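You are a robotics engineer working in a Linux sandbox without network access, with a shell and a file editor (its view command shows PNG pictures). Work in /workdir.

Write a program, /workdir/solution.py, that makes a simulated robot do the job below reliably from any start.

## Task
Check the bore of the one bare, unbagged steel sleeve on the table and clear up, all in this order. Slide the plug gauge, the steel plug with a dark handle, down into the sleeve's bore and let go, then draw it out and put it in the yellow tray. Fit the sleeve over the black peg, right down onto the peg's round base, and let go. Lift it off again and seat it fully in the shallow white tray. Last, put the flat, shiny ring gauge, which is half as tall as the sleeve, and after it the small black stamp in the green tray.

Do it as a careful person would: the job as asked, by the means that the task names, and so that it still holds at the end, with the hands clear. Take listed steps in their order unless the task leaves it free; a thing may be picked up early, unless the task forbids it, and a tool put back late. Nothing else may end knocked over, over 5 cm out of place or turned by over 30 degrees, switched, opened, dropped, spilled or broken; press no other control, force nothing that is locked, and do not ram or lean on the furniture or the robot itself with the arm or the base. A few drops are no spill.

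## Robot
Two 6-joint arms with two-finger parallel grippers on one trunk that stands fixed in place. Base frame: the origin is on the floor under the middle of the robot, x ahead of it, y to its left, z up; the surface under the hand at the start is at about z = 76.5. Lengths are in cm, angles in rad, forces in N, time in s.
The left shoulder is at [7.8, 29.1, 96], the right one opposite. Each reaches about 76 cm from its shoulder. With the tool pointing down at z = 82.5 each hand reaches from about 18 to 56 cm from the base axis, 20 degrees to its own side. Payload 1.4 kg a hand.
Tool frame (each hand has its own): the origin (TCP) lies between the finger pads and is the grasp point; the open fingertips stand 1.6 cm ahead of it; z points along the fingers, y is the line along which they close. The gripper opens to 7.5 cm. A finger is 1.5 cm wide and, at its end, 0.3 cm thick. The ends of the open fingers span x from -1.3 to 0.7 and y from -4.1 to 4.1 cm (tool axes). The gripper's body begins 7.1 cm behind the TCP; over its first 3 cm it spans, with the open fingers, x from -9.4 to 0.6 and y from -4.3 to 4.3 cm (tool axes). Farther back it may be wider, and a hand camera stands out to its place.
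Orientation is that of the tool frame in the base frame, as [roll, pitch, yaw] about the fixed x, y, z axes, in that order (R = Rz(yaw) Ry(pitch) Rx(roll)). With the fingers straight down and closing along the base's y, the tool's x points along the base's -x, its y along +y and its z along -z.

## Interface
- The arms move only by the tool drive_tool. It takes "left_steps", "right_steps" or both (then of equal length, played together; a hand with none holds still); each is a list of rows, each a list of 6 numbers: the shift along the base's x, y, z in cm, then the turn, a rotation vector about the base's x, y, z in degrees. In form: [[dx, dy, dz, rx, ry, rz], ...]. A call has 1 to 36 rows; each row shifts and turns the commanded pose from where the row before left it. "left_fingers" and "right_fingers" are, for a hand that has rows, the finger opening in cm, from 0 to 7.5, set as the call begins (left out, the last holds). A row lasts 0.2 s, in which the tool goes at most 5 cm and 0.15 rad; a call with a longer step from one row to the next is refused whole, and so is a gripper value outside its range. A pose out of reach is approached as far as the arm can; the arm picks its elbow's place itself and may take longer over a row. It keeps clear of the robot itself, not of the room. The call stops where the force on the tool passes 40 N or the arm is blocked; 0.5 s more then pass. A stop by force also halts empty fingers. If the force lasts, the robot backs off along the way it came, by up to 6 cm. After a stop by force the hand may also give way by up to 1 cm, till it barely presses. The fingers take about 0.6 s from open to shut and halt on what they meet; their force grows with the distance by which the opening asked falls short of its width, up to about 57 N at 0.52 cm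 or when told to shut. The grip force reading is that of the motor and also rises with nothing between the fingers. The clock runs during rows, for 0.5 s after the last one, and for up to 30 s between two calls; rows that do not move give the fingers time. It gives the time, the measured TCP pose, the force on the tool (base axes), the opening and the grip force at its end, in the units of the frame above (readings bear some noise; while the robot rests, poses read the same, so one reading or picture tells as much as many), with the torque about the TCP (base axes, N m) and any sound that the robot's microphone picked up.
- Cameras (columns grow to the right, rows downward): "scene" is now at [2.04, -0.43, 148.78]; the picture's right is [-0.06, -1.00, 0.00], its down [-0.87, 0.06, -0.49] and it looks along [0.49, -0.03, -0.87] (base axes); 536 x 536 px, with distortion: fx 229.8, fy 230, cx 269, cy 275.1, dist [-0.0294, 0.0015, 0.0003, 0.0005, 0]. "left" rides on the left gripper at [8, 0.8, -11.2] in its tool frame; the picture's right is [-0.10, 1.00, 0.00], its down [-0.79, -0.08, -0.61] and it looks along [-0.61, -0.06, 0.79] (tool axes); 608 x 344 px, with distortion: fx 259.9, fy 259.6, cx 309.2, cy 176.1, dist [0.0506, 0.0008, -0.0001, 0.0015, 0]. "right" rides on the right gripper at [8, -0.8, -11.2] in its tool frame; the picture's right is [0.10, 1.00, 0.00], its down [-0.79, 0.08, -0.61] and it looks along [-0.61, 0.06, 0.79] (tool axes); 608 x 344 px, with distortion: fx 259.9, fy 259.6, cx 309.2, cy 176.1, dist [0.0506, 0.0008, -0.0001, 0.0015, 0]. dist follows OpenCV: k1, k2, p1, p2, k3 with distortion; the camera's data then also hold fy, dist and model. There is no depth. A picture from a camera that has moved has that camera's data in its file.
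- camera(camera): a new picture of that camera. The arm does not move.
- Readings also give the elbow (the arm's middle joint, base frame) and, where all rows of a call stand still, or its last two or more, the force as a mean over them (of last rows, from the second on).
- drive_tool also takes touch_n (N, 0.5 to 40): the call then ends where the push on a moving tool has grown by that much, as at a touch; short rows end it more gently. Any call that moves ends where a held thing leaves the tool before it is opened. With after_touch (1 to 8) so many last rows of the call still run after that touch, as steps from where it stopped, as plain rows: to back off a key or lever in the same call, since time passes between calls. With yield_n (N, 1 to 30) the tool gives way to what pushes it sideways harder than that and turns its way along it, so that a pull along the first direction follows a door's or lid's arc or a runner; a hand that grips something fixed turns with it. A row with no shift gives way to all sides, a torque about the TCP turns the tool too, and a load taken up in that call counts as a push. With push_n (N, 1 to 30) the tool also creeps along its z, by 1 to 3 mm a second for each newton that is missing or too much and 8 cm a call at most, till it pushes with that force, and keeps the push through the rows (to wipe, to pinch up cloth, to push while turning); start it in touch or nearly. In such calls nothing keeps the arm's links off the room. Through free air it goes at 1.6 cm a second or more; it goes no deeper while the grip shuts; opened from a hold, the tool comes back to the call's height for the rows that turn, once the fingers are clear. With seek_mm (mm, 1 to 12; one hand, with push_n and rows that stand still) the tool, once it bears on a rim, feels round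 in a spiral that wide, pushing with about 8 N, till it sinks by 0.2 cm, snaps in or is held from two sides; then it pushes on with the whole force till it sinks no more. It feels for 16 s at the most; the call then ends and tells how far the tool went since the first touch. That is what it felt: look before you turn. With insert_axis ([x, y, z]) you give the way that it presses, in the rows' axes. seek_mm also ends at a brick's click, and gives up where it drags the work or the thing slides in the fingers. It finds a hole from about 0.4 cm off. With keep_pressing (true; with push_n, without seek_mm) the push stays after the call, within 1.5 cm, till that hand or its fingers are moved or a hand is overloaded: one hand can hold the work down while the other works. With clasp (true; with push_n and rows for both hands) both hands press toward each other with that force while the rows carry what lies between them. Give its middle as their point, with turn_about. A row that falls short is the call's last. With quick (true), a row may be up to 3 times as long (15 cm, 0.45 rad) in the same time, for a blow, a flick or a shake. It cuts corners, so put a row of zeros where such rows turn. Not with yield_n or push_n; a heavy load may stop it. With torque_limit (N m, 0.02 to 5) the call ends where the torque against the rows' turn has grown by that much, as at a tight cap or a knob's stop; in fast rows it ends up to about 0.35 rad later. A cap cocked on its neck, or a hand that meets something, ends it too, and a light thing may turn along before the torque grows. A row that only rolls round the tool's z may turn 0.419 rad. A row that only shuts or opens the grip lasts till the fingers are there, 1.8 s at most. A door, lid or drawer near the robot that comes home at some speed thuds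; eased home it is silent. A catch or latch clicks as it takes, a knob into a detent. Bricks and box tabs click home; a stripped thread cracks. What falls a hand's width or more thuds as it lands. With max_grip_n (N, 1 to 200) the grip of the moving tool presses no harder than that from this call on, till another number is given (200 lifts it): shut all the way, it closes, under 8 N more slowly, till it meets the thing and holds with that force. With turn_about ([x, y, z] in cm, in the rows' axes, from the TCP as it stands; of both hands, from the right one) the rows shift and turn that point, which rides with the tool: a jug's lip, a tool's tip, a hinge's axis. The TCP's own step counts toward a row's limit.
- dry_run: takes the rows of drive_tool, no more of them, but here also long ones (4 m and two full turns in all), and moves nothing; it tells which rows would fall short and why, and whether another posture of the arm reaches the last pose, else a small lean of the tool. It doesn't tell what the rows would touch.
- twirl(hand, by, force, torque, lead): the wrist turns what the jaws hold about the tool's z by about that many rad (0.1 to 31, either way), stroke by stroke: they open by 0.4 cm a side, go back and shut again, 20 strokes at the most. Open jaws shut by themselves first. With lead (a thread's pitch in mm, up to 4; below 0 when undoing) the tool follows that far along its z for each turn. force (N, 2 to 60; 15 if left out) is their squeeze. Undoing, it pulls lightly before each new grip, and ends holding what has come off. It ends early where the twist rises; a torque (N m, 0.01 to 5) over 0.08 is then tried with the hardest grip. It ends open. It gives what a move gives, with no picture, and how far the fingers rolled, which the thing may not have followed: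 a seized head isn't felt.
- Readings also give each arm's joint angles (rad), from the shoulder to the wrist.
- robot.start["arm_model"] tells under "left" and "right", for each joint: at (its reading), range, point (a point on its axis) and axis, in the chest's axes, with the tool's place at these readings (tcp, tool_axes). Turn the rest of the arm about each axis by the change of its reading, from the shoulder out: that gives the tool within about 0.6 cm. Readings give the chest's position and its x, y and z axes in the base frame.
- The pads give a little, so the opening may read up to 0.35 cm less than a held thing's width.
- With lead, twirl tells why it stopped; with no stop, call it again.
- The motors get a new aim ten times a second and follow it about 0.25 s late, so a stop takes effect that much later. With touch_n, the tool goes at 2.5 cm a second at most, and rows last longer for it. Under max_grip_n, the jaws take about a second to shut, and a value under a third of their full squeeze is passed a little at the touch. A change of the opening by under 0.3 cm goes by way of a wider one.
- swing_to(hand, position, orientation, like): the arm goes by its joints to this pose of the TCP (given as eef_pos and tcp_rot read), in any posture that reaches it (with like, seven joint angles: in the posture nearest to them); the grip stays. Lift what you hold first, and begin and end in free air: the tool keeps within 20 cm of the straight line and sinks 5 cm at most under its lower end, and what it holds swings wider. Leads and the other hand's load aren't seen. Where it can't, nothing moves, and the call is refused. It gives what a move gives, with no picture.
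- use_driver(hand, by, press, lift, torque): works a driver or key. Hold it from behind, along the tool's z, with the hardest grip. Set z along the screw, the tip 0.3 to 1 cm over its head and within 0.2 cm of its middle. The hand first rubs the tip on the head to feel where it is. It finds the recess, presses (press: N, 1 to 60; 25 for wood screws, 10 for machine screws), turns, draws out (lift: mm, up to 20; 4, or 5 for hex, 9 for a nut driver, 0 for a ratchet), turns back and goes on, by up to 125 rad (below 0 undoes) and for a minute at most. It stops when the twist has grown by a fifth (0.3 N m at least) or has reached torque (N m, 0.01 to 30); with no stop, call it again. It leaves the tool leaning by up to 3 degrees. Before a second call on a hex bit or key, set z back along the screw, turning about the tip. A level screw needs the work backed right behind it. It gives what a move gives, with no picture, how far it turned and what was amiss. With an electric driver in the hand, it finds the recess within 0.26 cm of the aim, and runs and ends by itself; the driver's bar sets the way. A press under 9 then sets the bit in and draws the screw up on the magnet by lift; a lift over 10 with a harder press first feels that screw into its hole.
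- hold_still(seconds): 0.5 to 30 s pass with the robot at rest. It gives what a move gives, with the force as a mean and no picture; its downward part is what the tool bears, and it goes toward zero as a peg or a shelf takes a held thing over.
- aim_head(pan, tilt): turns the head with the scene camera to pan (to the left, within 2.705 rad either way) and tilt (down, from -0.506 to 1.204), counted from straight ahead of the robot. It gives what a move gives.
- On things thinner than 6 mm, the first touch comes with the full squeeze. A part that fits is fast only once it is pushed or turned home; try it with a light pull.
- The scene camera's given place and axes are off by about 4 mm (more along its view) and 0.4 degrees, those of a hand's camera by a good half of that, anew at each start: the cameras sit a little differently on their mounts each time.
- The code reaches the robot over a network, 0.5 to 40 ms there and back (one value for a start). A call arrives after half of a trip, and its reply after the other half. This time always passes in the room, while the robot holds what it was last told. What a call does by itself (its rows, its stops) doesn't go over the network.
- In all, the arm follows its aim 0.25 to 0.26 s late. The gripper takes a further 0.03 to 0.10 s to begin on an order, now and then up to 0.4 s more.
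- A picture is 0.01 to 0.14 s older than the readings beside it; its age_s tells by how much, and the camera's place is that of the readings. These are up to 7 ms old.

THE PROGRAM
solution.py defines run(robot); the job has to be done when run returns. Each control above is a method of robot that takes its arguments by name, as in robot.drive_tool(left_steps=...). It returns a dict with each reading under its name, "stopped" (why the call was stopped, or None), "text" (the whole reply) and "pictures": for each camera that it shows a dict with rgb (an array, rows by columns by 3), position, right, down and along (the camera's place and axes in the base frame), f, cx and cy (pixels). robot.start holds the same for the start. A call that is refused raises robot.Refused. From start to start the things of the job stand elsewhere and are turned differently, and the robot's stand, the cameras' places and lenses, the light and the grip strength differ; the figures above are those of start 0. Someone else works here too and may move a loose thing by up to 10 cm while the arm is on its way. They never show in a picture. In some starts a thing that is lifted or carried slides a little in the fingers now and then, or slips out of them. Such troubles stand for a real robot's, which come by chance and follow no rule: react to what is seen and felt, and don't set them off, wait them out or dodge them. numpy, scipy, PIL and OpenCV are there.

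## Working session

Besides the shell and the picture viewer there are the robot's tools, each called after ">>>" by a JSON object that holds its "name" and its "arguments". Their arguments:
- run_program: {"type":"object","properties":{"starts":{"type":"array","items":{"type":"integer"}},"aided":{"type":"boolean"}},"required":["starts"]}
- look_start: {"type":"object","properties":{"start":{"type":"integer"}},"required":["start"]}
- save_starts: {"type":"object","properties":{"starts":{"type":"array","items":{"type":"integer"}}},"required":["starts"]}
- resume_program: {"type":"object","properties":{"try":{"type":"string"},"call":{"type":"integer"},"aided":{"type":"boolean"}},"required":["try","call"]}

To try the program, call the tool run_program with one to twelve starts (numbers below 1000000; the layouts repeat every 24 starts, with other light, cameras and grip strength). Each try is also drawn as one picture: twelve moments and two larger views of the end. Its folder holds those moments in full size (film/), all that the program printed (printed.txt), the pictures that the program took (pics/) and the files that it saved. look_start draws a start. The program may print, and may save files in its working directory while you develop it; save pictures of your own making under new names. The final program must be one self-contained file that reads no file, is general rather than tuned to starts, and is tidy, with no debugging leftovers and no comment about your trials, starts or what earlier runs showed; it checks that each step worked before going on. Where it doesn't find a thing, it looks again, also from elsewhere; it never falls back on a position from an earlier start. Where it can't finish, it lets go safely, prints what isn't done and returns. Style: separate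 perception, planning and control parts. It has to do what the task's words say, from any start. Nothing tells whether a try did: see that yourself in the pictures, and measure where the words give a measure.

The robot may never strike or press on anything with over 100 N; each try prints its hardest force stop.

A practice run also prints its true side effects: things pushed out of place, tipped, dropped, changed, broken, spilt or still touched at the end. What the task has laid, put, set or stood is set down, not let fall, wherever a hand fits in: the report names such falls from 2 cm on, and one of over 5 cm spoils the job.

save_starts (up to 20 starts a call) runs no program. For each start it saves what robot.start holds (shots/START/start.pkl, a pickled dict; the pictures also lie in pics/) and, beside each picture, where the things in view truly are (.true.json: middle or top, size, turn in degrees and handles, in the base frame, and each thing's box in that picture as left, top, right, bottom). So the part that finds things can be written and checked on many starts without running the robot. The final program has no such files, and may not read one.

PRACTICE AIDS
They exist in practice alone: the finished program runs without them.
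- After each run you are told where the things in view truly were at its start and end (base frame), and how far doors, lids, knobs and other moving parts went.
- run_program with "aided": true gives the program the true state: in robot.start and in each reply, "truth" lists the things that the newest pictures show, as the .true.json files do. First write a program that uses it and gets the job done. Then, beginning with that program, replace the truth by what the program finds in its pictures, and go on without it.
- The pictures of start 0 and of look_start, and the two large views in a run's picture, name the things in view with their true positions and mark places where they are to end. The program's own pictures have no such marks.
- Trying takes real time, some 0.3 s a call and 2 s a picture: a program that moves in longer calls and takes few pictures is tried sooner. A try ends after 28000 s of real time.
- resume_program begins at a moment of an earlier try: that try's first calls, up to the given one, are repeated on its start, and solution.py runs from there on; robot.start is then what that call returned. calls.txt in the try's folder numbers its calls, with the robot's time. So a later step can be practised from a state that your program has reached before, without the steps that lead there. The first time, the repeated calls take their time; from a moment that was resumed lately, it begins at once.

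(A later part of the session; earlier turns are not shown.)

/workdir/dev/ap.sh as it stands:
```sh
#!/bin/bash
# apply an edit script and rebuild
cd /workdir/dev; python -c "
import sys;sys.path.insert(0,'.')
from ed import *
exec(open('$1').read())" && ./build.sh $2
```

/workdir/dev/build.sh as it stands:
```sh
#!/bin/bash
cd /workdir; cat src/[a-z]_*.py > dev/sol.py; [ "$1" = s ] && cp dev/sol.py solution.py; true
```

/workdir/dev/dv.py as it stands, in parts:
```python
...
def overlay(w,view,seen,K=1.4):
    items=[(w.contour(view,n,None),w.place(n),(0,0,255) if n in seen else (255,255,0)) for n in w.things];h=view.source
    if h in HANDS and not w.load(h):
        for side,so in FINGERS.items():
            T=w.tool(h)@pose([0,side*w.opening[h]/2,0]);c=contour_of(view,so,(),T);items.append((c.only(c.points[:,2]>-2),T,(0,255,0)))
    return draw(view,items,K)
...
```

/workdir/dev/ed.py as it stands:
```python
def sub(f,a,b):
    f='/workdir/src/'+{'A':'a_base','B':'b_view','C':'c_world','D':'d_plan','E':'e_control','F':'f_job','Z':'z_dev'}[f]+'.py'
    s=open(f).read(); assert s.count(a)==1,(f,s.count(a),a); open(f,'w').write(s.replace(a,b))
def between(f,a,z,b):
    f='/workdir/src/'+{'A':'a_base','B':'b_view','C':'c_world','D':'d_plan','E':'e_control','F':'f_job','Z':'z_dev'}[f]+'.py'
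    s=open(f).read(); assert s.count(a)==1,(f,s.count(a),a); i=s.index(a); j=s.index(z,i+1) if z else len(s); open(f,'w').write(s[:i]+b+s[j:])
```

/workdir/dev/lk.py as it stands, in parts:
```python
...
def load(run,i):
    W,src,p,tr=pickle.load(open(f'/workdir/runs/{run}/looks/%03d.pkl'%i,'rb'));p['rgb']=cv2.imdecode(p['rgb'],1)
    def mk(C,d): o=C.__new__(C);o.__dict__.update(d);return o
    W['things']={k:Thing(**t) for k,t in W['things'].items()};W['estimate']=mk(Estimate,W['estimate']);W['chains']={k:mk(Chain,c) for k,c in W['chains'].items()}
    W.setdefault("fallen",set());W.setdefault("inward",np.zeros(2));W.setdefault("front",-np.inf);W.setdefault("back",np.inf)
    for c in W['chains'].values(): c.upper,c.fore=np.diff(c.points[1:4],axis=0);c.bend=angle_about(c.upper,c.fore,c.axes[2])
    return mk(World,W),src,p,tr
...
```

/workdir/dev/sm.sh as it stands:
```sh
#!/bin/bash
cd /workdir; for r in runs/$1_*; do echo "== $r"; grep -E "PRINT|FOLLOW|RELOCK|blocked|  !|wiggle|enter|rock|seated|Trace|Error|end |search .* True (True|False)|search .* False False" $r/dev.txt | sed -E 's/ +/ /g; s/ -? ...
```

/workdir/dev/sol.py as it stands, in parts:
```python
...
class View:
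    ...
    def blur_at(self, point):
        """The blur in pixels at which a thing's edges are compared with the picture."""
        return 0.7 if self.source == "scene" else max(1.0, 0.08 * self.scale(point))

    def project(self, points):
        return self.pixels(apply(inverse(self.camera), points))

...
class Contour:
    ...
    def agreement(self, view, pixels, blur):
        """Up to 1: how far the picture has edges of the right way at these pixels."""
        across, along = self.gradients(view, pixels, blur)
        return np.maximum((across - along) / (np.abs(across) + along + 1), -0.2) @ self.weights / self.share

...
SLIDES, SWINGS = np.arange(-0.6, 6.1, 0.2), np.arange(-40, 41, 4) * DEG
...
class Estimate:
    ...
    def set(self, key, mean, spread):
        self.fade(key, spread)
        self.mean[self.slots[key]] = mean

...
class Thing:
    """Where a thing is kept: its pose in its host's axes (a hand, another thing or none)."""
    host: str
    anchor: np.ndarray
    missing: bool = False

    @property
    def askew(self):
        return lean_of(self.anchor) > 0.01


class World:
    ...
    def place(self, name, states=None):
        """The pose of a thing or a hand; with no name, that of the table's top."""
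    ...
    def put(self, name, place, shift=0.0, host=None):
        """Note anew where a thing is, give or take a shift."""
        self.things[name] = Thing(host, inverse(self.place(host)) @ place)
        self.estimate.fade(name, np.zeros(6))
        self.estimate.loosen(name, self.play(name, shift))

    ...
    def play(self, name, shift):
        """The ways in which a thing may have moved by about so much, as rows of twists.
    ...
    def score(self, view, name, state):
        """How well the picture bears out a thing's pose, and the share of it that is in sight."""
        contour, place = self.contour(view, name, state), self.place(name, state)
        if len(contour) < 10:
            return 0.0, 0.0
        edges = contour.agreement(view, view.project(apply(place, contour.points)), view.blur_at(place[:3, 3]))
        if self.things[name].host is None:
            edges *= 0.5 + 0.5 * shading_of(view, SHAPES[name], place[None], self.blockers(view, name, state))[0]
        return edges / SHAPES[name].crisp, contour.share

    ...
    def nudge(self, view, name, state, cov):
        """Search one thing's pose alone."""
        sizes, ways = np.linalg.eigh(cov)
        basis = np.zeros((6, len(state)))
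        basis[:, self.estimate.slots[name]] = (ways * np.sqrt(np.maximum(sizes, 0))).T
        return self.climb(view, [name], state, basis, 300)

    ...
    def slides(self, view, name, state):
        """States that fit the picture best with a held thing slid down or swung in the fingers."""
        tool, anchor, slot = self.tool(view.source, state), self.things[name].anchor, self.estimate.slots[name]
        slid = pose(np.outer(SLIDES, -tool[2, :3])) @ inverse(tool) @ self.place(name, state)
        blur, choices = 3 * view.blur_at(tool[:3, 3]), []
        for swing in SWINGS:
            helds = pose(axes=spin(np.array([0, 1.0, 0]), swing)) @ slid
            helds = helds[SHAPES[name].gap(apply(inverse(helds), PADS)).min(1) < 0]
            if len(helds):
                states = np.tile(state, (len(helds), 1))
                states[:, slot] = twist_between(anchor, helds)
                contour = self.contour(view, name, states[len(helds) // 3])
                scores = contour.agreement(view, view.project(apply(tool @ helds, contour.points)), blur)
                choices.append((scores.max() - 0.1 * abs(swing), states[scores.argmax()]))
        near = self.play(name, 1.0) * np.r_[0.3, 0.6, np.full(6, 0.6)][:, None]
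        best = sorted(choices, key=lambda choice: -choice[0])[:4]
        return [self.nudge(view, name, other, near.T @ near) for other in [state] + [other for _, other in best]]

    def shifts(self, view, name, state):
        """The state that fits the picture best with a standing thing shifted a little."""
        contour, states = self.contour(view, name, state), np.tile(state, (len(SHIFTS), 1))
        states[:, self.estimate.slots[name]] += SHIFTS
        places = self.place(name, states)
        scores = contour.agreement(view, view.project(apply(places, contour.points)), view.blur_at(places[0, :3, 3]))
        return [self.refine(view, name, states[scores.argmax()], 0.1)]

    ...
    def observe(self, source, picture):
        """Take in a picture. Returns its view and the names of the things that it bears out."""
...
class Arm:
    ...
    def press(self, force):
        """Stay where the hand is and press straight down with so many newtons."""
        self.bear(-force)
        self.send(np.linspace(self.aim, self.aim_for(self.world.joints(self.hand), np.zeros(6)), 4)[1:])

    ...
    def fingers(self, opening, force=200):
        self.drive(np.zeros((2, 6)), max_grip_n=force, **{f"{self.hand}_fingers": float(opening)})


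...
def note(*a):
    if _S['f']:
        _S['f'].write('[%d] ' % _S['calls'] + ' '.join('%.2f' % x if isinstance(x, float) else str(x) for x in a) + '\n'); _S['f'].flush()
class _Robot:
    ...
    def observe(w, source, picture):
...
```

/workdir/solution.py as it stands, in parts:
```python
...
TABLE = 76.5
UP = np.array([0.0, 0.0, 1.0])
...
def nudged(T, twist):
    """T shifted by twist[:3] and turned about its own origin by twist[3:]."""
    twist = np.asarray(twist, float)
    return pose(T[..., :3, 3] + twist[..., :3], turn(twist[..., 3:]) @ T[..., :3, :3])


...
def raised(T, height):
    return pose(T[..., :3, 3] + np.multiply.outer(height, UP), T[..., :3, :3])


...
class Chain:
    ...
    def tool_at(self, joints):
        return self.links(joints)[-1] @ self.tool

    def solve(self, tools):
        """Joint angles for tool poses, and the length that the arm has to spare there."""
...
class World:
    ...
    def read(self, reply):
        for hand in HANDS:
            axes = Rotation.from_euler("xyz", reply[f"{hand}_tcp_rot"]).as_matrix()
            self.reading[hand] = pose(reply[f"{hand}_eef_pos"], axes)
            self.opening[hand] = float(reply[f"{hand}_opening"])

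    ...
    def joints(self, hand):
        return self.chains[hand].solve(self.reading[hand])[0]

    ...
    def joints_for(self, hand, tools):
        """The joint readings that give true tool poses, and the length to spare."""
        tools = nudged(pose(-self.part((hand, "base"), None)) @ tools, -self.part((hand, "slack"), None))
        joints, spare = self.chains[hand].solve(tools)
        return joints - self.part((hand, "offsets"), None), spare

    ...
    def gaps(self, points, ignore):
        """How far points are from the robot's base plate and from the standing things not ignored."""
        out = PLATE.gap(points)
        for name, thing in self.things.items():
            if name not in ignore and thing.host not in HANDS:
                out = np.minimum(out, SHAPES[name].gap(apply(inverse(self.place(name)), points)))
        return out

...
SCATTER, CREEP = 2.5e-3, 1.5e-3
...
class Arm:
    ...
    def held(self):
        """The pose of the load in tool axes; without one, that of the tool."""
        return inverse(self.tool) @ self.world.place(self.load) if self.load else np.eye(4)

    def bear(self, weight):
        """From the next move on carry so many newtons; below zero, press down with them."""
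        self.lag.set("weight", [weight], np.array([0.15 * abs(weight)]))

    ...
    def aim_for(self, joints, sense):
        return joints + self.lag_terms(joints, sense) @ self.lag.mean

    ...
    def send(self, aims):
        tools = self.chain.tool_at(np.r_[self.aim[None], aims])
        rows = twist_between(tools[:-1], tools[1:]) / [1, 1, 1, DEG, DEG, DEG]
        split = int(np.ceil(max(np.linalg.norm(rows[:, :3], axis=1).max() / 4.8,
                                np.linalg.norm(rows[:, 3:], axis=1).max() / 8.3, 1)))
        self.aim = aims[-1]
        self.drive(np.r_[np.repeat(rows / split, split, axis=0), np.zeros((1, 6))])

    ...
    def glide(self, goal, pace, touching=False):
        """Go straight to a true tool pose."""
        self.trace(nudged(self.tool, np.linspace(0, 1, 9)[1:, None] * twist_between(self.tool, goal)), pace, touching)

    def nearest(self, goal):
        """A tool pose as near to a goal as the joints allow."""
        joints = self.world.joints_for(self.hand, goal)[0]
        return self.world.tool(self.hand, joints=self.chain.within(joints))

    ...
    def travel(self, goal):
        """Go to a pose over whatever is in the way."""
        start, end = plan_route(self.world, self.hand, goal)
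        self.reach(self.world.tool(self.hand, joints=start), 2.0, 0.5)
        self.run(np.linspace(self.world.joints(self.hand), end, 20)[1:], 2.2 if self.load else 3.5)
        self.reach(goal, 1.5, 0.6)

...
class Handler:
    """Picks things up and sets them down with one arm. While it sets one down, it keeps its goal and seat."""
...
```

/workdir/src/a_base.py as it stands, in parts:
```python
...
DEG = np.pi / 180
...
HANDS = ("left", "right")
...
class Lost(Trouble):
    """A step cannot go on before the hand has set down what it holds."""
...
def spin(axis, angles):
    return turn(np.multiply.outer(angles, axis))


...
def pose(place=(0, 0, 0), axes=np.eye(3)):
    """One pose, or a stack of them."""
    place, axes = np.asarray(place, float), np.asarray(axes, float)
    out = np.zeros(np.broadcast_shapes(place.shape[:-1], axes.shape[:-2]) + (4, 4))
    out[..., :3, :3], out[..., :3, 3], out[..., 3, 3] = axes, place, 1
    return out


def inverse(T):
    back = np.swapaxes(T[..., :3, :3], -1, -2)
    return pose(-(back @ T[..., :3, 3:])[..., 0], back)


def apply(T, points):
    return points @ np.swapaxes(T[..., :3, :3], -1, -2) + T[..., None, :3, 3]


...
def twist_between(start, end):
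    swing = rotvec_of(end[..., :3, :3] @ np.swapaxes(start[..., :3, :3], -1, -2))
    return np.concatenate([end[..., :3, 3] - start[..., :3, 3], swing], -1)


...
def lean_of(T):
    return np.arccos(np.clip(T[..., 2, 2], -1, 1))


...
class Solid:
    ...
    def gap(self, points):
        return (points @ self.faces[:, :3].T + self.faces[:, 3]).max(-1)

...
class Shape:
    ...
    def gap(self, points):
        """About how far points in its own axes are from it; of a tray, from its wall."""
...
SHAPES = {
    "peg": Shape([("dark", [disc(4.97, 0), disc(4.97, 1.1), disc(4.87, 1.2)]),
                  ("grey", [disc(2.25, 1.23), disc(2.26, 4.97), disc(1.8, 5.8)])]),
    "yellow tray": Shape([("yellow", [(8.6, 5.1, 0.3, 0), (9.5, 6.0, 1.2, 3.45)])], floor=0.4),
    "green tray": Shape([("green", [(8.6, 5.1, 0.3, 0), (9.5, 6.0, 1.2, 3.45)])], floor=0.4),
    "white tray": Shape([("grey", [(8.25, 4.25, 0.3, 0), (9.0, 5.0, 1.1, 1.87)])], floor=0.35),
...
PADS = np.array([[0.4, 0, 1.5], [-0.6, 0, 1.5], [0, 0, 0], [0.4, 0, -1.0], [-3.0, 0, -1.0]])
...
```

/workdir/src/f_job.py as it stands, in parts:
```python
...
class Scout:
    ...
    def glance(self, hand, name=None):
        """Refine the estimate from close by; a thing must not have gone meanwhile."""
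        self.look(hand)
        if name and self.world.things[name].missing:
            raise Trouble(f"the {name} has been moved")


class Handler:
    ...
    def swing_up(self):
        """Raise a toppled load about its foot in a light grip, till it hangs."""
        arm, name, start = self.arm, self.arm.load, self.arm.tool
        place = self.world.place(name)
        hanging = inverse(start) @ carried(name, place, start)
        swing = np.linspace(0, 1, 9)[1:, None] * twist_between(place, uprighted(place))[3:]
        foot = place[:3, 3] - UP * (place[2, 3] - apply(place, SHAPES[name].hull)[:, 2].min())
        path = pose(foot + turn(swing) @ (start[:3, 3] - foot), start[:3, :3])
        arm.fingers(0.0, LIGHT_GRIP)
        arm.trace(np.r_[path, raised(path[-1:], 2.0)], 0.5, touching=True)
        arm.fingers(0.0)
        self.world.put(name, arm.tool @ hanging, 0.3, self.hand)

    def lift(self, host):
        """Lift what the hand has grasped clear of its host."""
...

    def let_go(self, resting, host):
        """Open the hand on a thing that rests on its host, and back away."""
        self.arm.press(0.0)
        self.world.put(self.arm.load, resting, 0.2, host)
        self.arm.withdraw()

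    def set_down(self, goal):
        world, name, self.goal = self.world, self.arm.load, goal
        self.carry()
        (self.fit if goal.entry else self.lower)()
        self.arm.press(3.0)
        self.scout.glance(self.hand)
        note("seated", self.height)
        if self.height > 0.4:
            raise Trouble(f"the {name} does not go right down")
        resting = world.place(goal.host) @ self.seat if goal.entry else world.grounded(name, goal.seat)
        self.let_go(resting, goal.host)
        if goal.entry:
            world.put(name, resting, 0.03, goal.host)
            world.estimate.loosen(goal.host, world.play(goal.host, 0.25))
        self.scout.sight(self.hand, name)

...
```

```bash
cd /workdir; cat dev/t13.py; cat dev/drop.py; cat dev/ed.py; cat dev/lk.py; ls runs | tr '\n' ' '
```

```text
# replay looks with a held thing: error against truth
from lk import *
import glob,re
runs=sorted(sum([glob.glob('/workdir/runs/'+p) for p in sys.argv[3:]],[]))[int(sys.argv[1])::int(sys.argv[2])]
H={'plug':5.5,'sleeve':1.75,'ring':.9,'stamp':3.4};log=[]
sol.note=lambda *a: log.append(a)
for r in runs:
    run=r.split('/')[-1]
    for l in open(r+'/dev.txt'):
        m=re.match(r'\[\d+\] look (\d+) (left|right) .* t\d+/\d+\]',l)
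        if not m: continue
        w,src,p,tr=load(run,int(m[1]));n=w.load(src)
        if not n or n not in tr: continue
        log.clear();t0=time.time();v,seen=w.observe(src,p)
        off=[w.place(o)[:2,3]-tr[o]['centre'][:2] for o in seen if o!=n and o in H or o=='peg' and o in tr if o in tr]
        e=apply(w.place(n),np.array([[0,0,H[n]]]))[0]-tr[n]['centre']
        f=[a for a in log if a[0]=='FOLLOW' and a[1]==n]
        print(run,m[1],n,'z %.2f'%e[2],'tilt %.1f'%(lean_of(w.place(n))/DEG-tr[n]['tilt']),'sc %.2f'%w.score(v,n,None)[0],'t %.1f'%(time.time()-t0),('F %.2f>%.2f %s'%f[0][2:]) if f else '',flush=True)


# ---- practice harness: drop each load once on purpose ----
_carry = Handler.carry
_D = {'done': set(), 'rng': None}
def _dropping_carry(h):
    arm, w = h.arm, h.world
    if _D['rng'] is None: _D['rng'] = np.random.default_rng(int(abs(w.reading['left'][0, 3] + w.reading['right'][1, 3]) * 1e3))
    key, rng = (arm.load, h.goal.host), _D['rng']
    if h.goal.host and key not in _D['done']:
        _D['done'].add(key); name = arm.load
        share = rng.choice([0, rng.uniform(0, 1)]); goal = arm.tool.copy()
        goal[:2, 3] += share * (w.place(h.goal.host) - w.place(name))[:2, 3] + rng.normal(0, 0.8, 2)
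        if name in ('plug', 'stamp'):
            goal = nudged(goal, np.r_[0, 0, 1.5, spin(UP, rng.uniform(0, 7))[:, 0] * rng.uniform(15, 48) * DEG])
        try:
            goal = arm.nearest(goal)
            pts = apply(goal @ arm.held(), SHAPES[name].hull)
            while w.gaps(pts, [name]).min() < 2.6: goal = raised(goal, .5); pts[:, 2] += .5
            arm.travel(arm.nearest(goal))
        except Trouble as e: note('harness', e)
        note('DROP', name, w.place(name)[:3, 3], lean_of(w.place(name)) / DEG)
        r = arm.robot
        r.drive_tool(**{h.hand + '_steps': [[0] * 6] * 4, h.hand + '_fingers': 7.5})
        r.drive_tool(**{h.hand + '_steps': [[0, 0, 2, 0, 0, 0]] * 3})
        arm.aim = arm.chain.solve(raised(arm.chain.tool_at(arm.aim), 6.0))[0]
        arm.fingers(0.0)
    _carry(h)
Handler.carry = _dropping_carry
def sub(f,a,b):
    f='/workdir/src/'+{'A':'a_base','B':'b_view','C':'c_world','D':'d_plan','E':'e_control','F':'f_job','Z':'z_dev'}[f]+'.py'
    s=open(f).read(); assert s.count(a)==1,(f,s.count(a),a); open(f,'w').write(s.replace(a,b))
def between(f,a,z,b):
    f='/workdir/src/'+{'A':'a_base','B':'b_view','C':'c_world','D':'d_plan','E':'e_control','F':'f_job','Z':'z_dev'}[f]+'.py'
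    s=open(f).read(); assert s.count(a)==1,(f,s.count(a),a); i=s.index(a); j=s.index(z,i+1) if z else len(s); open(f,'w').write(s[:i]+b+s[j:])
from dv import *
def load(run,i):
    W,src,p,tr=pickle.load(open(f'/workdir/runs/{run}/looks/%03d.pkl'%i,'rb'));p['rgb']=cv2.imdecode(p['rgb'],1)
    def mk(C,d): o=C.__new__(C);o.__dict__.update(d);return o
    W['things']={k:Thing(**t) for k,t in W['things'].items()};W['estimate']=mk(Estimate,W['estimate']);W['chains']={k:mk(Chain,c) for k,c in W['chains'].items()}
    W.setdefault("fallen",set());W.setdefault("inward",np.zeros(2));W.setdefault("front",-np.inf);W.setdefault("back",np.inf)
    for c in W['chains'].values(): c.upper,c.fore=np.diff(c.points[1:4],axis=0);c.bend=angle_about(c.upper,c.fore,c.axes[2])
    return mk(World,W),src,p,tr
if __name__=='__main__':
    run=sys.argv[1];K=float(sys.argv[2]);cols=int(sys.argv[3]);ims=[]
    for i in sys.argv[4:]:
        raw=i.endswith('r');i=int(i.rstrip('r'));w,src,p,tr=load(run,i);v,seen=w.observe(src,p);im=draw(v,[],K) if raw else overlay(w,v,seen,K)
        if src!='scene': im=im[:int(230*K),int(100*K):int(510*K)][::-1,::-1].copy()
        cv2.putText(im,str(i),(4,18),0,.6,(255,0,255),2);ims.append(im)
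    grid(ims,cols,'/workdir/view/a.png')
003_start0 004_start0 004_start13 004_start4 007_start0 007_start5 008_start0 008_start5 009_start0 009_start1 009_start2 009_start3 009_start4 009_start6 010_start1 010_start11 010_start4 010_start7 010_start8 010_start9 011_start10 011_start12 011_start7 011_start8 012_start11 012_start14 012_start15 012_start17 012_start18 012_start22 012_start8 012_start9 013_start22 014_start16 014_start19 014_start20 014_start21 014_start22 014_start23 014_start32 014_start9 015_start20 015_start24 015_start25 015_start33 015_start35 015_start39 015_start47 015_start9 016_start48 016_start49 016_start50 016_start51 
```

```bash
cd /workdir; grep -H -E "FOLLOW|slipped" runs/01[2-5]_*/dev.txt | sed -E 's/ +/ /g' | cut -c1-170 | head -70
```

```text
runs/012_start18/dev.txt:[133] PRINT Trying to put the ring gauge in the green tray: the ring has slipped out of the fingers.
runs/014_start16/dev.txt:[113] FOLLOW white tray 0.51 0.59 [ 0.59 0.01 0. 0. 0. -0.01]
runs/014_start16/dev.txt:[115] FOLLOW sleeve 0.40 0.46 [ 0.18 0.26 -0. 0. 0. 0. ]
runs/014_start16/dev.txt:[174] FOLLOW sleeve 0.41 0.55 [0.29 0.24 0. 0. 0. 0. ]
runs/014_start16/dev.txt:[187] FOLLOW stamp 0.42 0.56 [-0.3 -0.09 0.14 0.01 -0.05 -0. ]
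runs/014_start19/dev.txt:[97] FOLLOW sleeve 0.38 0.50 [ 0.51 0.13 -0. 0. 0. 0. ]
runs/014_start19/dev.txt:[108] FOLLOW sleeve 0.45 0.59 [ 0.23 -0.07 -0.15 -0.01 -0.02 -0.02]
runs/014_start19/dev.txt:[139] FOLLOW sleeve 0.54 0.60 [-0.24 -0.05 -0. 0. 0. 0. ]
runs/014_start19/dev.txt:[151] FOLLOW sleeve 0.51 0.56 [-0.23 0.03 -0. 0. 0. 0. ]
runs/014_start19/dev.txt:[160] FOLLOW plug 0.27 0.58 [ 0.49 -0.51 -0. 0. 0. 0. ]
runs/014_start19/dev.txt:[170] FOLLOW sleeve 0.50 0.58 [ 0.1 -0.12 0. 0. 0. 0. ]
runs/014_start20/dev.txt:[17] FOLLOW plug 0.06 0.32 [ 1.32 -0.22 4.01 0.02 0.17 -0.02]
runs/014_start20/dev.txt:[20] FOLLOW plug 0.36 0.49 [-0.7 0.1 1.2 -0.02 -0.14 0. ]
runs/014_start20/dev.txt:[35] FOLLOW sleeve 0.38 0.46 [-0.08 -0. 0. 0. 0. 0. ]
runs/014_start20/dev.txt:[74] FOLLOW plug 0.30 0.56 [ 0.11 0.01 0.35 0. -0. 0.01]
runs/014_start20/dev.txt:[136] FOLLOW sleeve 0.41 0.56 [ 0.12 0.03 0.19 0. 0.06 -0. ]
runs/014_start20/dev.txt:[166] FOLLOW sleeve 0.49 0.55 [-0.12 0.28 0. 0. 0. 0. ]
runs/014_start20/dev.txt:[178] FOLLOW sleeve 0.41 0.48 [ 0.02 0.19 -0. 0. 0. 0. ]
runs/014_start20/dev.txt:[181] FOLLOW sleeve 0.39 0.46 [-0.55 -0.43 0. 0. 0. 0. ]
runs/014_start20/dev.txt:[197] FOLLOW ring 0.73 0.81 [ 0.03 0.12 -0. 0. 0. 0. ]
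runs/014_start20/dev.txt:[205] FOLLOW sleeve 0.41 0.48 [ 0.42 0.29 -0. 0. 0. 0. ]
runs/014_start21/dev.txt:[95] FOLLOW white tray 0.54 0.59 [-0.03 0.05 0. 0. 0. 0.01]
runs/014_start21/dev.txt:[124] FOLLOW white tray 0.44 0.57 [-0.29 0.05 -0. 0. 0. 0. ]
runs/014_start21/dev.txt:[136] FOLLOW sleeve 0.35 0.48 [0.92 0.09 0. 0. 0. 0. ]
runs/014_start21/dev.txt:[140] FOLLOW sleeve 0.45 0.51 [0.5 0.04 0. 0. 0. 0. ]
runs/014_start21/dev.txt:[186] FOLLOW sleeve 0.33 0.45 [ 0.23 -0.19 0. 0. 0. 0. ]
runs/014_start23/dev.txt:[18] FOLLOW yellow tray 0.35 0.41 [ 0.91 -1.62 -0. 0. 0. 0.01]
runs/014_start23/dev.txt:[138] FOLLOW sleeve 0.43 0.55 [-0.25 -0.01 0. 0. 0. 0. ]
runs/014_start23/dev.txt:[169] FOLLOW sleeve 0.38 0.53 [ 0.2 -0.07 0. 0. 0. 0. ]
runs/014_start23/dev.txt:[175] FOLLOW sleeve 0.46 0.57 [ 0.17 -0.09 -0. 0. 0. 0. ]
runs/014_start32/dev.txt:[158] FOLLOW sleeve 0.45 0.54 [ 0.55 0.29 -0. 0. 0. 0. ]
runs/014_start32/dev.txt:[161] FOLLOW stamp 0.46 0.63 [ 0.3 0.46 0. 0. 0. -0.03]
runs/014_start32/dev.txt:[171] FOLLOW green tray 0.46 0.55 [ 0.79 0.84 -0. 0. 0. -0.01]
runs/014_start32/dev.txt:[173] FOLLOW white tray 0.35 0.53 [ 0.6 0.59 -0. 0. 0. -0.02]
runs/014_start32/dev.txt:[173] FOLLOW sleeve 0.40 0.51 [-0.6 -0.5 0. 0. 0. 0. ]
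runs/014_start9/dev.txt:[98] FOLLOW sleeve 0.54 0.63 [ 0.08 -0.01 -0. 0. 0. 0. ]
runs/014_start9/dev.txt:[105] FOLLOW sleeve 0.49 0.55 [0.33 0.14 0. 0. 0. 0. ]
runs/015_start20/dev.txt:[46] FOLLOW plug 0.26 0.55 [0.6 0.01 1.79 0. 0. 0. ]
runs/015_start20/dev.txt:[47] PRINT Trying to put the plug gauge in the yellow tray: the plug has slipped out of the fingers.
runs/015_start24/dev.txt:[34] FOLLOW plug 0.51 0.57 [ 0.01 0.13 -0. 0. 0. 0. ]
runs/015_start24/dev.txt:[86] FOLLOW sleeve 0.43 0.60 [-0.06 0.03 0.07 0. 0.02 -0.05]
runs/015_start33/dev.txt:[194] FOLLOW stamp 0.58 0.74 [-0.23 0.04 0.56 -0.01 -0.05 0.01]
runs/015_start35/dev.txt:[28] FOLLOW sleeve 0.48 0.53 [-0.04 -0.04 -0. 0. 0. 0. ]
runs/015_start35/dev.txt:[121] FOLLOW sleeve 0.45 0.57 [-0.06 -0.13 0.05 -0.01 0.03 -0. ]
runs/015_start35/dev.txt:[144] FOLLOW ring 0.05 0.76 [ 0.14 -0.02 0.33 -0. -0.02 0. ]
runs/015_start39/dev.txt:[100] FOLLOW sleeve 0.41 0.46 [ 0.57 0.22 -0. 0. 0. 0. ]
runs/015_start39/dev.txt:[112] FOLLOW sleeve 0.46 0.60 [ 0.26 -0.05 -0.29 -0. 0. 0. ]
```

```bash
cd /workdir; cat runs/015_start20/dev.txt | cut -c1-220 | head -70; cat runs/015_start20/printed.txt
```

```text
[3] look 1 scene d0.00/0.0 
[3] finds peg [(0.54, [51.7, -7.7, 76.5]), (0.26, [42.5, 33.0, 76.5])]
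[3] search peg False True
[3] finds yellow tray [(0.55, [53.7, -30.0, 76.5]), (0.5, [53.4, -30.3, 76.5])]
[3] search yellow tray False True
[3] finds green tray [(0.6, [54.6, 18.6, 76.5]), (0.6, [54.6, 18.6, 76.5])]
[3] search green tray False True
[3] finds white tray [(0.65, [63.2, -6.3, 76.5]), (0.43, [63.9, 70.6, 76.5])]
[3] search white tray False True
[4] look 2 scene d0.00/0.0 peg 0.53/1.0 yel 0.54/1.0 gre 0.61/1.0 whi 0.64/1.0
[5] look 3 scene d0.00/0.0 peg 0.55/1.0 yel 0.54/1.0 gre 0.61/1.0 whi 0.64/1.0
[5] finds stamp [(0.62, [40.7, 23.5, 76.5]), (0.47, [39.1, 22.6, 76.5])]
[5] search stamp False True
[5] finds ring [(0.69, [44.8, 34.7, 76.5]), (0.22, [52.6, -23.4, 76.9])]
[5] search ring False True
[5] finds sleeve [(0.45, [36.3, 1.9, 76.5]), (0.36, [38.1, 21.4, 76.5])]
[5] search sleeve False True
[5] finds plug [(0.36, [39.7, -26.0, 76.5]), (0.25, [38.0, -24.9, 76.5])]
[5] search plug False True
[6] look 4 scene d0.00/0.0 peg 0.53/1.0 yel 0.55/1.0 gre 0.61/1.0 whi 0.64/1.0 sta 0.64/1.0[0.7 0.5 -0.0] rin 0.67/1.0[0.7 0.6 -0.0] sle 0.42/1.0[0.7 0.4 0.1] plu 0.36/1.0[0.5 0.3 0.0]
[6] plan plug sleeve right pitch 5 heading 7 w 2.10
[8] look 5 right d0.30/3.4 peg 0.70/0.5[0.4 0.3 -0.0] yel 0.48/0.9 gre 0.46/0.7 whi 0.55/0.4 sle 0.60/0.6[0.4 0.4 0.0] plu 0.41/1.0[0.3 0.3 0.0]
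[8] plan plug sleeve right pitch 5 heading 7 w 2.10
[9]   fingers right 5.10 -> 5.10 0.00 t 28.20
[10]   reach 3.51->0.15 (tol 0.20) in 1
[11] look 6 right d0.08/0.3 peg 0.66/0.6[0.4 0.3 -0.0] yel 0.49/0.6 gre 0.34/0.5 plu 0.45/1.0[0.3 0.3 0.0]
[12]   reach 2.01->0.15 (tol 0.20) in 1
[13] look 7 right d0.08/0.1 peg 0.66/0.5[0.4 0.4 0.0] yel 0.46/0.4 gre 0.33/0.3 plu 0.49/1.0[0.3 0.3 0.0]
[14]   fingers right 0.00 -> 2.14 56.40 t 34.50
[16] lift [-0.09 -0.06  5.52 -0.   -0.   -0.  ] [4.29]
[17] look 8 right d0.14/0.4 peg 0.58/1.0[0.4 0.4 0.0] yel 0.48/0.5 gre 0.37/0.5 plu 0.53/0.6[0.3 0.4 0.1 t0/1]
[17] seat 0.25 [0. 0. 0.] 0.00
[19] look 9 right d0.45/0.8 peg 0.53/1.0[0.4 0.4 0.0] whi 0.65/0.5 sle 0.51/0.6[0.3 0.4 0.0] plu 0.43/0.6[0.3 0.4 0.2 t0/0]
[21]   reach 1.19->0.13 (tol 0.15) in 2
[22] look 10 right d0.04/0.3 peg 0.55/0.8[0.4 0.4 0.0] whi 0.67/0.5 sle 0.47/0.6[0.3 0.4 0.0] plu 0.42/0.6[0.3 0.4 0.1 t0/0]
[23]   reach 0.77->0.11 (tol 0.12) in 1
[24] look 11 right d0.11/0.3 peg 0.54/0.7[0.4 0.4 0.0] whi 0.67/0.5 sle 0.53/0.6[0.3 0.4 0.0] plu 0.49/0.6[0.3 0.4 0.1 t0/0]
[25] enter 2.23 [ 0.01  0.1  -2.23  0.01 -0.    0.  ]
[26] rock 1.22 [-0.17  0.2  -1.22  0.02  0.01  0.  ]
[27] wiggle 0.01 [-0.12  0.02 -0.01  0.01 -0.    0.  ]
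[29] look 12 right d0.06/0.3 peg 0.51/0.6[0.4 0.4 0.0] whi 0.67/0.4 sle 0.52/0.6[0.3 0.4 0.0] plu 0.50/0.4[0.3 0.5 0.0 t0/1]
[29] seated 0.05
[31]   fingers right 5.14 -> 5.13 0.00 t 64.80
[34] look 13 right d0.29/1.0 peg 0.55/1.0[0.4 0.5 0.0] gre 0.33/0.4 whi 0.58/0.6 sle 0.51/0.7[0.2 0.2 0.0] plu 0.54/0.8[0.2 0.3 -0.0]
[35] look 14 scene d0.00/0.0 yel? -0.05/0.3 gre 0.61/0.6 sta 0.62/1.0[0.5 0.6 -0.0] rin 0.67/1.0[0.5 0.7 -0.0] sle 0.25/0.6[0.4 0.4 0.0] plu 0.51/0.6[0.4 0.5 -0.0]
[35] plan plug yellow tray right pitch 10 heading 52 w 2.10
[37] look 15 right d0.12/0.4 peg 0.55/1.0[0.5 0.7 0.0] gre 0.35/0.6 whi 0.62/0.6 sle 0.56/0.7[0.4 0.4 0.0] plu 0.55/0.8[0.4 0.5 -0.0]
[37] plan plug yellow tray right pitch 10 heading 52 w 2.10
[38]   reach 3.64->0.12 (tol 0.20) in 1
[39] look 16 right d0.05/0.3 peg 0.54/0.8[0.5 0.7 0.0] gre? 0.03/0.3 whi 0.67/0.5 sle 0.56/0.7[0.4 0.5 0.0] plu 0.55/0.8[0.4 0.5 -0.0]
[40]   reach 1.93->0.06 (tol 0.20) in 1
[41] look 17 right d0.12/0.2 peg 0.49/0.6[0.5 0.7 0.0] whi 0.63/0.4 sle 0.52/0.6[0.4 0.5 0.0] plu 0.49/0.8[0.4 0.6 -0.0]
[42]   fingers right 0.00 -> 2.14 55.70 t 82.60
[43] draw 1.21 1.94
[44] draw 2.42 2.58
[45] lift [-0.02 -0.02  5.65  0.   -0.    0.  ] [4.14]
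[46] FOLLOW plug 0.26 0.55 [0.6  0.01 1.79 0.   0.   0.  ]
[46] look 18 right d0.14/0.2 peg 0.53/1.0[0.5 0.7 0.0] whi 0.68/0.5 sle 0.47/0.6[0.4 0.5 0.0] plu 0.54/0.8[0.5 0.6 0.0 t1/1]
[46] seat 0.00 [-1.5  0.   0.4] 0.00
[47] PRINT Trying to put the plug gauge in the yellow tray: the plug has slipped out of the fingers.
[48]   fingers right 3.00 -> 2.99 0.00 t 91.40
[49] look 19 right d0.12/0.3 peg 0.52/0.8[0.6 0.6 0.0] gre 0.47/0.7 whi 0.62/0.7 sta 0.47/0.5[0.4 0.6 -0.0] sle 0.50/0.9[0.5 0.5 0.0] plu? 0.11/0.8[-1.6 -2.6 0.5 t68/0]
[49] finds plug [(0.36, [39.0, 5.4, 76.5]), (0.19, [40.4, 7.3, 76.5])]
[49] search plug True False
[50] look 20 scene d0.00/0.0 gre 0.55/0.7 sta 0.63/1.0[0.5 0.6 -0.0] rin 0.68/1.0[0.6 0.7 -0.0] sle? 0.18/1.0[0.6 0.5 0.0] plu? 0.01/1.0[-1.6 -2.6 0.5 t68/0]
[50] finds sleeve [(0.33, [38.0, 21.6, 76.5]), (0.22, [33.9, 1.0, 76.5])]
[50] search sleeve False True
[50] finds plug [(0.25, [37.9, 21.6, 76.5]), (0.21, [34.6, 3.5, 76.5])]
[50] search plug False False
[52] look 21 scene d0.00/0.0 peg 0.53/1.0 yel 0.52/1.0 gre 0.59/1.0 whi 0.61/1.0 sta 0.70/0.5[0.5 0.6 -0.0] rin 0.68/1.0[0.6 0.7 -0.0] sle 0.43/0.7[2.2 20.7 0.0] plu? 0.01/1.0[-1.6 -2.6 0.5 t68/0]
Trying to put the plug gauge in the yellow tray: the plug has slipped out of the fingers.
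Trying to put the plug gauge in the yellow tray: cannot find the plug.
Not done: put the plug gauge in the yellow tray.
Not done: fit the sleeve over the peg.
Not done: seat the sleeve in the white tray.
Not done: put the ring gauge in the green tray.
Not done: put the stamp in the green tray.
```

```bash
cd /workdir/dev; cat > /tmp/e8.py <<'EOF'
sub('C','SLIDES, SWINGS = np.arange(-0.6, 6.1, 0.2), np.arange(-40, 41, 4) * DEG','SLIDES, SWINGS = np.arange(-0.6, 6.1, 0.2), np.arange(-8, 9, 4) * DEG')
between('C','    def slides(self, view, name, state):','    def shifts(', '''    def slides(self, view, name, state):
        """States that fit the picture best with a held thing slid down or swung in the fingers.

        One that has been picked up after a fall may hang far off its axis.
        """
        tool, anchor, slot = self.tool(view.source, state), self.things[name].anchor, self.estimate.slots[name]
        slid = pose(np.outer(SLIDES, -tool[2, :3])) @ inverse(tool) @ self.place(name, state)
        blur, choices = 3 * view.blur_at(tool[:3, 3]), []
        for swing in WIDE_SWINGS if name in self.dangling else SWINGS:
            helds = pose(axes=spin(np.array([0, 1.0, 0]), swing)) @ slid
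            helds = helds[between_pads(name, helds)]
            if len(helds):
                states = np.tile(state, (len(helds), 1))
                states[:, slot] = twist_between(anchor, helds)
                contour = self.contour(view, name, states[len(helds) // 3])
                scores = contour.agreement(view, view.project(apply(tool @ helds, contour.points)), blur)
                choices.append((scores.max() - 0.1 * abs(swing), states[scores.argmax()]))
        near = self.play(name, 1.0) * np.r_[0.3, 0.6, np.full(6, 0.6)][:, None]
        best = sorted(choices, key=lambda choice: -choice[0])[:4]
        return [self.nudge(view, name, other, near.T @ near) for other in [state] + [other for _, other in best]]

''')
sub('C','SLIDES, SWINGS = np.arange(-0.6, 6.1, 0.2), np.arange(-8, 9, 4) * DEG','SLIDES = np.arange(-0.6, 6.1, 0.2)\nSWINGS, WIDE_SWINGS = np.arange(-8, 9, 4) * DEG, np.arange(-40, 41, 4) * DEG')
sub('C','class Estimate:\n','''def between_pads(name, helds):
    """Whether a thing at these poses in tool axes could be in the fingers' grip."""
    return SHAPES[name].gap(apply(inverse(helds), PADS)).min(-1) < 0


class Estimate:
''')
sub('C','self.things, self.doubted, self.fallen = {}, [], set()','self.things, self.doubted, self.fallen, self.dangling = {}, [], set(), set()')
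EOF
./ap.sh /tmp/e8.py; sed -i 's/W.setdefault("fallen",set());/W.setdefault("fallen",set());W.setdefault("dangling",set());/' lk.py
cat > /tmp/t.py <<'EOF'
import sys; sys.path.insert(0,'/workdir/dev')
from lk import *
sol.note=lambda *a: print('   ',*a)
import re
for l in open('/workdir/runs/016_start49/dev.txt'):
    if re.match(r'\[\d+\] (look (9|1\d) |PRINT|DROP|plan|lift|  fin)',l): print(l[:200].rstrip())
for i in (13,14,15):
  w,src,p,tr=load('016_start49',i);n=w.load(src)
  if not n: continue
  w.dangling={n}
  if i==14: w.put(n,w.place(n),0.3,src)
  print('before',lean_of(w.place(n))/DEG)
  v,seen=w.observe(src,p)
  e=apply(w.place(n),np.array([[0,0,5.5]]))[0]-tr[n]['centre']
  print(i,n,e,lean_of(w.place(n))/DEG,tr[n]['tilt'],w.score(v,n,None))
  cv2.imwrite('/workdir/view/t%d.png'%i,overlay(w,v,seen,2)[...,::-1])
EOF
OMP_NUM_THREADS=1 python /tmp/t.py
```

```text
[7] plan plug sleeve right pitch 0 heading 22 w 2.10
[9] plan plug sleeve right pitch 0 heading 15 w 2.10
[10]   fingers right 5.10 -> 5.10 0.00 t 28.40
[15]   fingers right 0.00 -> 2.15 50.60 t 34.80
[17] lift [ 0.03 -0.05  5.58 -0.    0.    0.  ] [4.64]
[19] DROP plug [ 36.42 -15.56  84.97] 38.18
[20]   fingers right 7.50 -> 7.50 0.10 t 44.50
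[22]   fingers right 0.00 -> 0.00 39.90 t 47.00
[22] PRINT Trying to slide the plug gauge into the sleeve: the plug has slipped out of the fingers.
[23]   fingers right 7.50 -> 7.49 0.10 t 48.50
[25] look 9 right d0.22/0.2 peg 0.56/1.0[-0.1 0.5 0.0] yel 0.53/0.9 whi 0.57/0.6 rin 0.57/1.0[-0.1 0.5 0.0] sle 0.69/1.0[-0.1 0.4 0.0] plu? -0.02/0.9[0.1 -6.6 3.7 t98/0]
[26] look 10 scene d0.00/0.0 peg 0.50/1.0[-0.0 0.5 0.0] gre 0.60/1.0 whi 0.61/0.7 sta 0.54/1.0[-0.1 0.4 -0.0] rin 0.70/1.0[-0.1 0.5 0.0] sle 0.48/1.0[-0.1 0.4 0.0] plu 0.36/1.0[-0.0 0.4 -0.0 t98/99]
[26] plan plug sleeve right pitch 5 heading 55 w 2.10
[28] look 11 right d0.25/0.6 peg 0.59/0.8[-0.1 0.5 0.0] whi 0.63/0.5 sta 0.43/0.8[-0.1 0.5 -0.0] sle 0.73/1.0[-0.1 0.4 0.0] plu 0.70/0.7[-0.1 0.5 0.0 t98/99]
[28] plan plug sleeve right pitch 5 heading 55 w 2.10
[29]   fingers right 5.10 -> 5.10 0.10 t 68.30
[31] look 12 right d0.12/0.3 peg 0.50/0.7[-0.1 0.5 0.0] whi 0.58/0.3 sle 0.68/1.0[-0.1 0.5 0.0] plu 0.64/0.7[-0.1 0.5 0.0 t98/98]
[33] look 13 right d0.08/0.1 peg 0.50/0.6[-0.1 0.5 0.0] sle 0.68/1.0[-0.1 0.5 0.0] plu 0.56/0.7[-0.1 0.5 0.0 t98/98]
[35]   fingers right 0.00 -> 2.15 50.80 t 76.00
[36]   fingers right 0.00 -> 2.17 10.90 t 76.90
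[39]   fingers right 0.00 -> 2.15 50.00 t 86.50
[40] lift [ 0.22  0.21  5.67  0.01 -0.01 -0.  ] [4.3]
[41] look 14 right d0.33/0.4 peg 0.50/0.6[-0.1 0.5 0.0] yel 0.53/0.6 whi 0.59/0.4 sta 0.35/0.4[-0.1 0.5 -0.0] sle 0.61/0.7[-0.1 0.5 0.0] plu 0.27/1.0[1.1 2.0 -6.7 t29/13]
[45] look 15 right d0.10/0.5 rin 0.69/0.3[-0.1 0.6 0.0] sle? 0.25/0.6[-0.1 0.5 0.0] plu 0.19/1.0[-0.5 0.4 -7.0 t41/2]
[46] look 16 scene d0.00/0.0 gre 0.53/0.6 rin 0.70/1.0[-0.1 0.5 0.0]
[46] PRINT Trying to slide the plug gauge into the sleeve: the sleeve is not where it was.
[48] look 17 right d0.17/0.2 sle? 0.21/0.6[-0.1 0.4 0.0] plu 0.19/1.0[-0.5 0.3 -7.2 t41/3]
[51] look 18 right d0.26/0.6 gre 0.55/0.5 sta? 0.27/0.7[-0.1 0.4 -0.0] rin 0.64/1.0[-0.1 0.6 0.0] sle 0.64/0.7[-0.0 0.4 0.0] plu 0.23/1.0[-0.2 0.5 -7.2 t42/1]
[53] look 19 right d0.13/0.4 gre 0.50/0.5 sta 0.36/0.7[-0.1 0.5 -0.0] rin 0.66/1.0[-0.1 0.6 -0.0] sle 0.66/0.6[-0.1 0.4 0.0] plu 0.22/1.0[-0.2 0.4 -7.2 t43/0]
[60]   fingers right 5.15 -> 5.15 0.00 t 117.10
[62] PRINT Trying to slide the plug gauge into the sleeve: the plug is not where it was.
[63]   fingers right 7.50 -> 7.45 0.10 t 125.50
[78] PRINT Trying to slide the plug gauge into the sleeve: a pose is out of reach.
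[83] PRINT Trying to slide the plug gauge into the sleeve: a pose is out of reach.
[87] PRINT Trying to slide the plug gauge into the sleeve: a pose is out of reach.
[91] PRINT Trying to slide the plug gauge into the sleeve: a pose is out of reach.
[95] PRINT Trying to slide the plug gauge into the sleeve: a pose is out of reach.
[96] PRINT Not done: slide the plug gauge into the sleeve.
[96] PRINT Not done: put the plug gauge in the yellow tray.
[96] PRINT Not done: fit the sleeve over the peg.
[96] PRINT Not done: seat the sleeve in the white tray.
[96] PRINT Not done: put the ring gauge in the green tray.
[96] PRINT Not done: put the stamp in the green tray.
before 0.6669845322098628
    FOLLOW plug 0.17766469624272083 0.3494774742630889 [ 3.54 -0.45 -0.71  0.05  0.38 -0.01]
14 plug [ 0.09  0.5  -0.63] 28.239350782683555 29 (np.float64(0.43330241197580843), np.float64(0.8958333333333335))
before 0.7955025929541409
15 plug [-0.48  0.36 -7.02] 1.738094817374708 41 (np.float64(0.19467807422477815), np.float64(1.0))
```

```bash
cd /workdir/dev; cat > /tmp/e9.py <<'EOF'
sub('C','self.things, self.doubted, self.fallen, self.dangling = {}, [], set(), set()','self.things, self.doubted, self.fallen = {}, [], set()')
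sub('C','WIDE_SWINGS if name in self.dangling else SWINGS','WIDE_SWINGS if self.things[name].dangling else SWINGS')
sub('C','''    missing: bool = False

''','''    missing: bool = False
    dangling: bool = False

''')
sub('C','''        """States that fit the picture best with a held thing slid down or swung in the fingers.

        One that has been picked up after a fall may hang far off its axis.
        """''','''        """States that fit the picture best with a held thing slid down or swung in the fingers."""''')
sub('C','''        contour, place = self.contour(view, name, state), self.place(name, state)
        if len(contour) < 10:
            return 0.0, 0.0
''','''        contour, place, host = self.contour(view, name, state), self.place(name, state), self.things[name].host
        if len(contour) < 10:
            return 0.0, 0.0
        if host in HANDS and not between_pads(name, inverse(self.tool(host, state)) @ place):
            return 0.0, contour.share
''')
sub('C','''        if self.things[name].host is None:
            edges *= 0.5''','''        if host is None:
            edges *= 0.5''')
sub('F','''        self.world.put(name, arm.tool @ hanging, 0.3, self.hand)
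''','''        self.world.put(name, arm.tool @ hanging, 0.3, self.hand)
        self.world.things[name].dangling = True
''')
sub('F','''    def let_go(self, resting, host):''','''    def settle(self):
        """Press the load down lightly till it sinks no more, so that it is sure to rest on something."""
        for _ in range(5):
            before = self.arm.tool[2, 3]
            self.arm.press(4.0)
            note("settle", before - self.arm.tool[2, 3])
            if self.arm.tool[2, 3] > before - 0.3:
                return
        raise Lost(f"nothing bears the {self.arm.load}")

    def let_go(self, resting, host):''')
sub('F','''        self.arm.press(3.0)
        self.scout.glance(self.hand)
        note("seated"''','''        self.settle()
        self.scout.glance(self.hand)
        note("seated"''')
EOF
./ap.sh /tmp/e9.py; sed -i 's/W.setdefault("dangling",set());//' lk.py; grep -n "set_down_below" -A8 ../src/f_job.py | head -30; python - <<'EOF'
import pickle,numpy as np,glob
# how far does the tool sink at press(3.0) in past runs?
import re
for r in sorted(glob.glob('/workdir/runs/015_*'))[:8]:
    L=pickle.load(open(r+'/moves.pkl','rb'));D={c:(k,o) for c,n,k,o in L};cs=sorted(D);out=[]
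    for l in open(r+'/dev.txt'):
        m=re.match(r'\[(\d+)\] seated',l)
        if m:
            c=int(m[1])-1;i=cs.index(c);h='left' if 'left_steps' in D[c][0] else 'right'
            out.append('%.2f(%.1f)'%(D[cs[i-1]][1][h+'_eef_pos'][2]-D[c][1][h+'_eef_pos'][2],sum(x[2] for x in D[c][0][h+'_steps'])))
    print(r[-8:],*out)
EOF
```

```text
275:    def set_down_below(self):
276-        arm = self.arm
277-        with suppress(Trouble):
278-            arm.glide(arm.nearest(raised(arm.tool, TABLE - self.world.place(arm.load)[2, 3])), 0.3, touching=True)
279-        if arm.load:
280-            self.let_go(self.world.place(arm.load), None)
281-
282-
283-# ======================================================================================
--
388:                handler.set_down_below()
389-            if handler.arm.tool[2, 3] < TABLE + 11:
390-                handler.arm.withdraw()
391-            self.scout.park([handler.hand])
392-
393-    def run(self):
394-        try:
395-            self.work()
396-        except (Trouble, self.robot.Refused) as trouble:
_start20 -0.01(0.2)
_start24 -0.01(0.0) 0.08(-1.0) 0.02(-0.3) 0.12(-2.1) 0.05(-1.1) 0.03(-0.2)
_start25 -0.01(0.3) 0.05(-0.7) -0.01(0.0) 0.09(-1.9) 0.02(-1.1) 0.01(-0.4)
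_start33 0.01(-0.3) 0.11(-2.1) 0.02(-0.7) 0.22(-4.4) 0.11(-2.0) -0.01(-0.4)
_start35 -0.02(0.0) 0.09(-2.1) 0.25(-2.2) 0.21(-4.1) 0.07(-1.7) 0.03(-0.8)
_start39 0.08(-1.5) 0.11(-1.8) 0.47(-2.6) 0.30(-5.4) 0.09(-1.7) 0.04(-0.7)
_start47 -0.02(0.1) 0.06(-0.9) -0.03(0.2) 0.14(-2.7) 0.03(-1.0) 0.00(-0.1)
5_start9 -0.03(-0.2) 0.12(-2.2) 0.00(0.1) 0.17(-4.5) 0.08(-1.7) 0.00(-0.5)
```

```bash
cd /workdir/dev; cat > /tmp/e10.py <<'EOF'
sub('E','''        self.bear(-force)
        self.send(np.linspace(self.aim, self.aim_for(self.world.joints(self.hand), np.zeros(6)), 4)[1:])
''','''        here, lower = self.world.joints_for(self.hand, raised(self.tool, np.array([0, -0.1 * force])))[0]
        self.bear(-force)
        self.send(np.linspace(self.aim, self.aim_for(here, np.clip((lower - here) / (2 * CREEP), -1, 1)), 4)[1:])
''')
sub('F','self.arm.press(4.0)','self.arm.press(3.0)')
sub('F','''            arm.glide(arm.nearest(raised(arm.tool, TABLE - self.world.place(arm.load)[2, 3])), 0.3, touching=True)
''','''            arm.glide(arm.nearest(raised(arm.tool, TABLE - self.world.place(arm.load)[2, 3])), 0.3, touching=True)
            self.settle()
''')
EOF
./ap.sh /tmp/e10.py
cat > drop.py <<'EOF'


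# ---- practice harness: drop loads on purpose ----
_carry = Handler.carry
_D = {'done': set(), 'rng': None}
def _dropping_carry(h):
    arm, w = h.arm, h.world
    if _D['rng'] is None: _D['rng'] = np.random.default_rng(int(abs(w.reading['left'][0, 3] + w.reading['right'][1, 3]) * 1e3))
    key, rng = (arm.load, h.goal.host), _D['rng']
    if h.goal.host and key not in _D['done']:
        _D['done'].add(key); name = arm.load
        if rng.uniform() < 0.6:
            share = rng.choice([0, rng.uniform(0, 1), rng.uniform(0.7, 1)]); goal = arm.tool.copy()
            goal[:2, 3] += share * (w.place(h.goal.host) - w.place(name))[:2, 3] + rng.normal(0, 1.0, 2)
            if name in ('plug', 'stamp') and rng.uniform() < 0.6:
                goal = nudged(goal, np.r_[0, 0, 0.5, spin(UP, rng.uniform(0, 7))[:, 0] * rng.uniform(15, 35) * DEG])
            try:
                goal = arm.nearest(goal)
                pts = apply(goal @ arm.held(), SHAPES[name].hull)
                while w.gaps(pts, [name]).min() < 2.6: goal = raised(goal, .5); pts[:, 2] += .5
                arm.travel(arm.nearest(goal))
            except Trouble as e: note('harness', e)
            note('DROP', name, w.place(name)[:3, 3], lean_of(w.place(name)) / DEG)
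            r = arm.robot
            r.drive_tool(**{h.hand + '_steps': [[0] * 6] * 4, h.hand + '_fingers': 7.5})
            r.drive_tool(**{h.hand + '_steps': [[0, 0, 2, 0, 0, 0]] * 3})
            arm.aim = arm.chain.solve(raised(arm.chain.tool_at(arm.aim), 6.0))[0]
            arm.fingers(0.0)
    _carry(h)
Handler.carry = _dropping_carry
EOF
sed -i 's/grep -E "PRINT|/grep -E "PRINT|DROP|/' sm.sh; ./build.sh s; cd ..; python -c "import ast;ast.parse(open('solution.py').read())"
```

```text
(no output)
```

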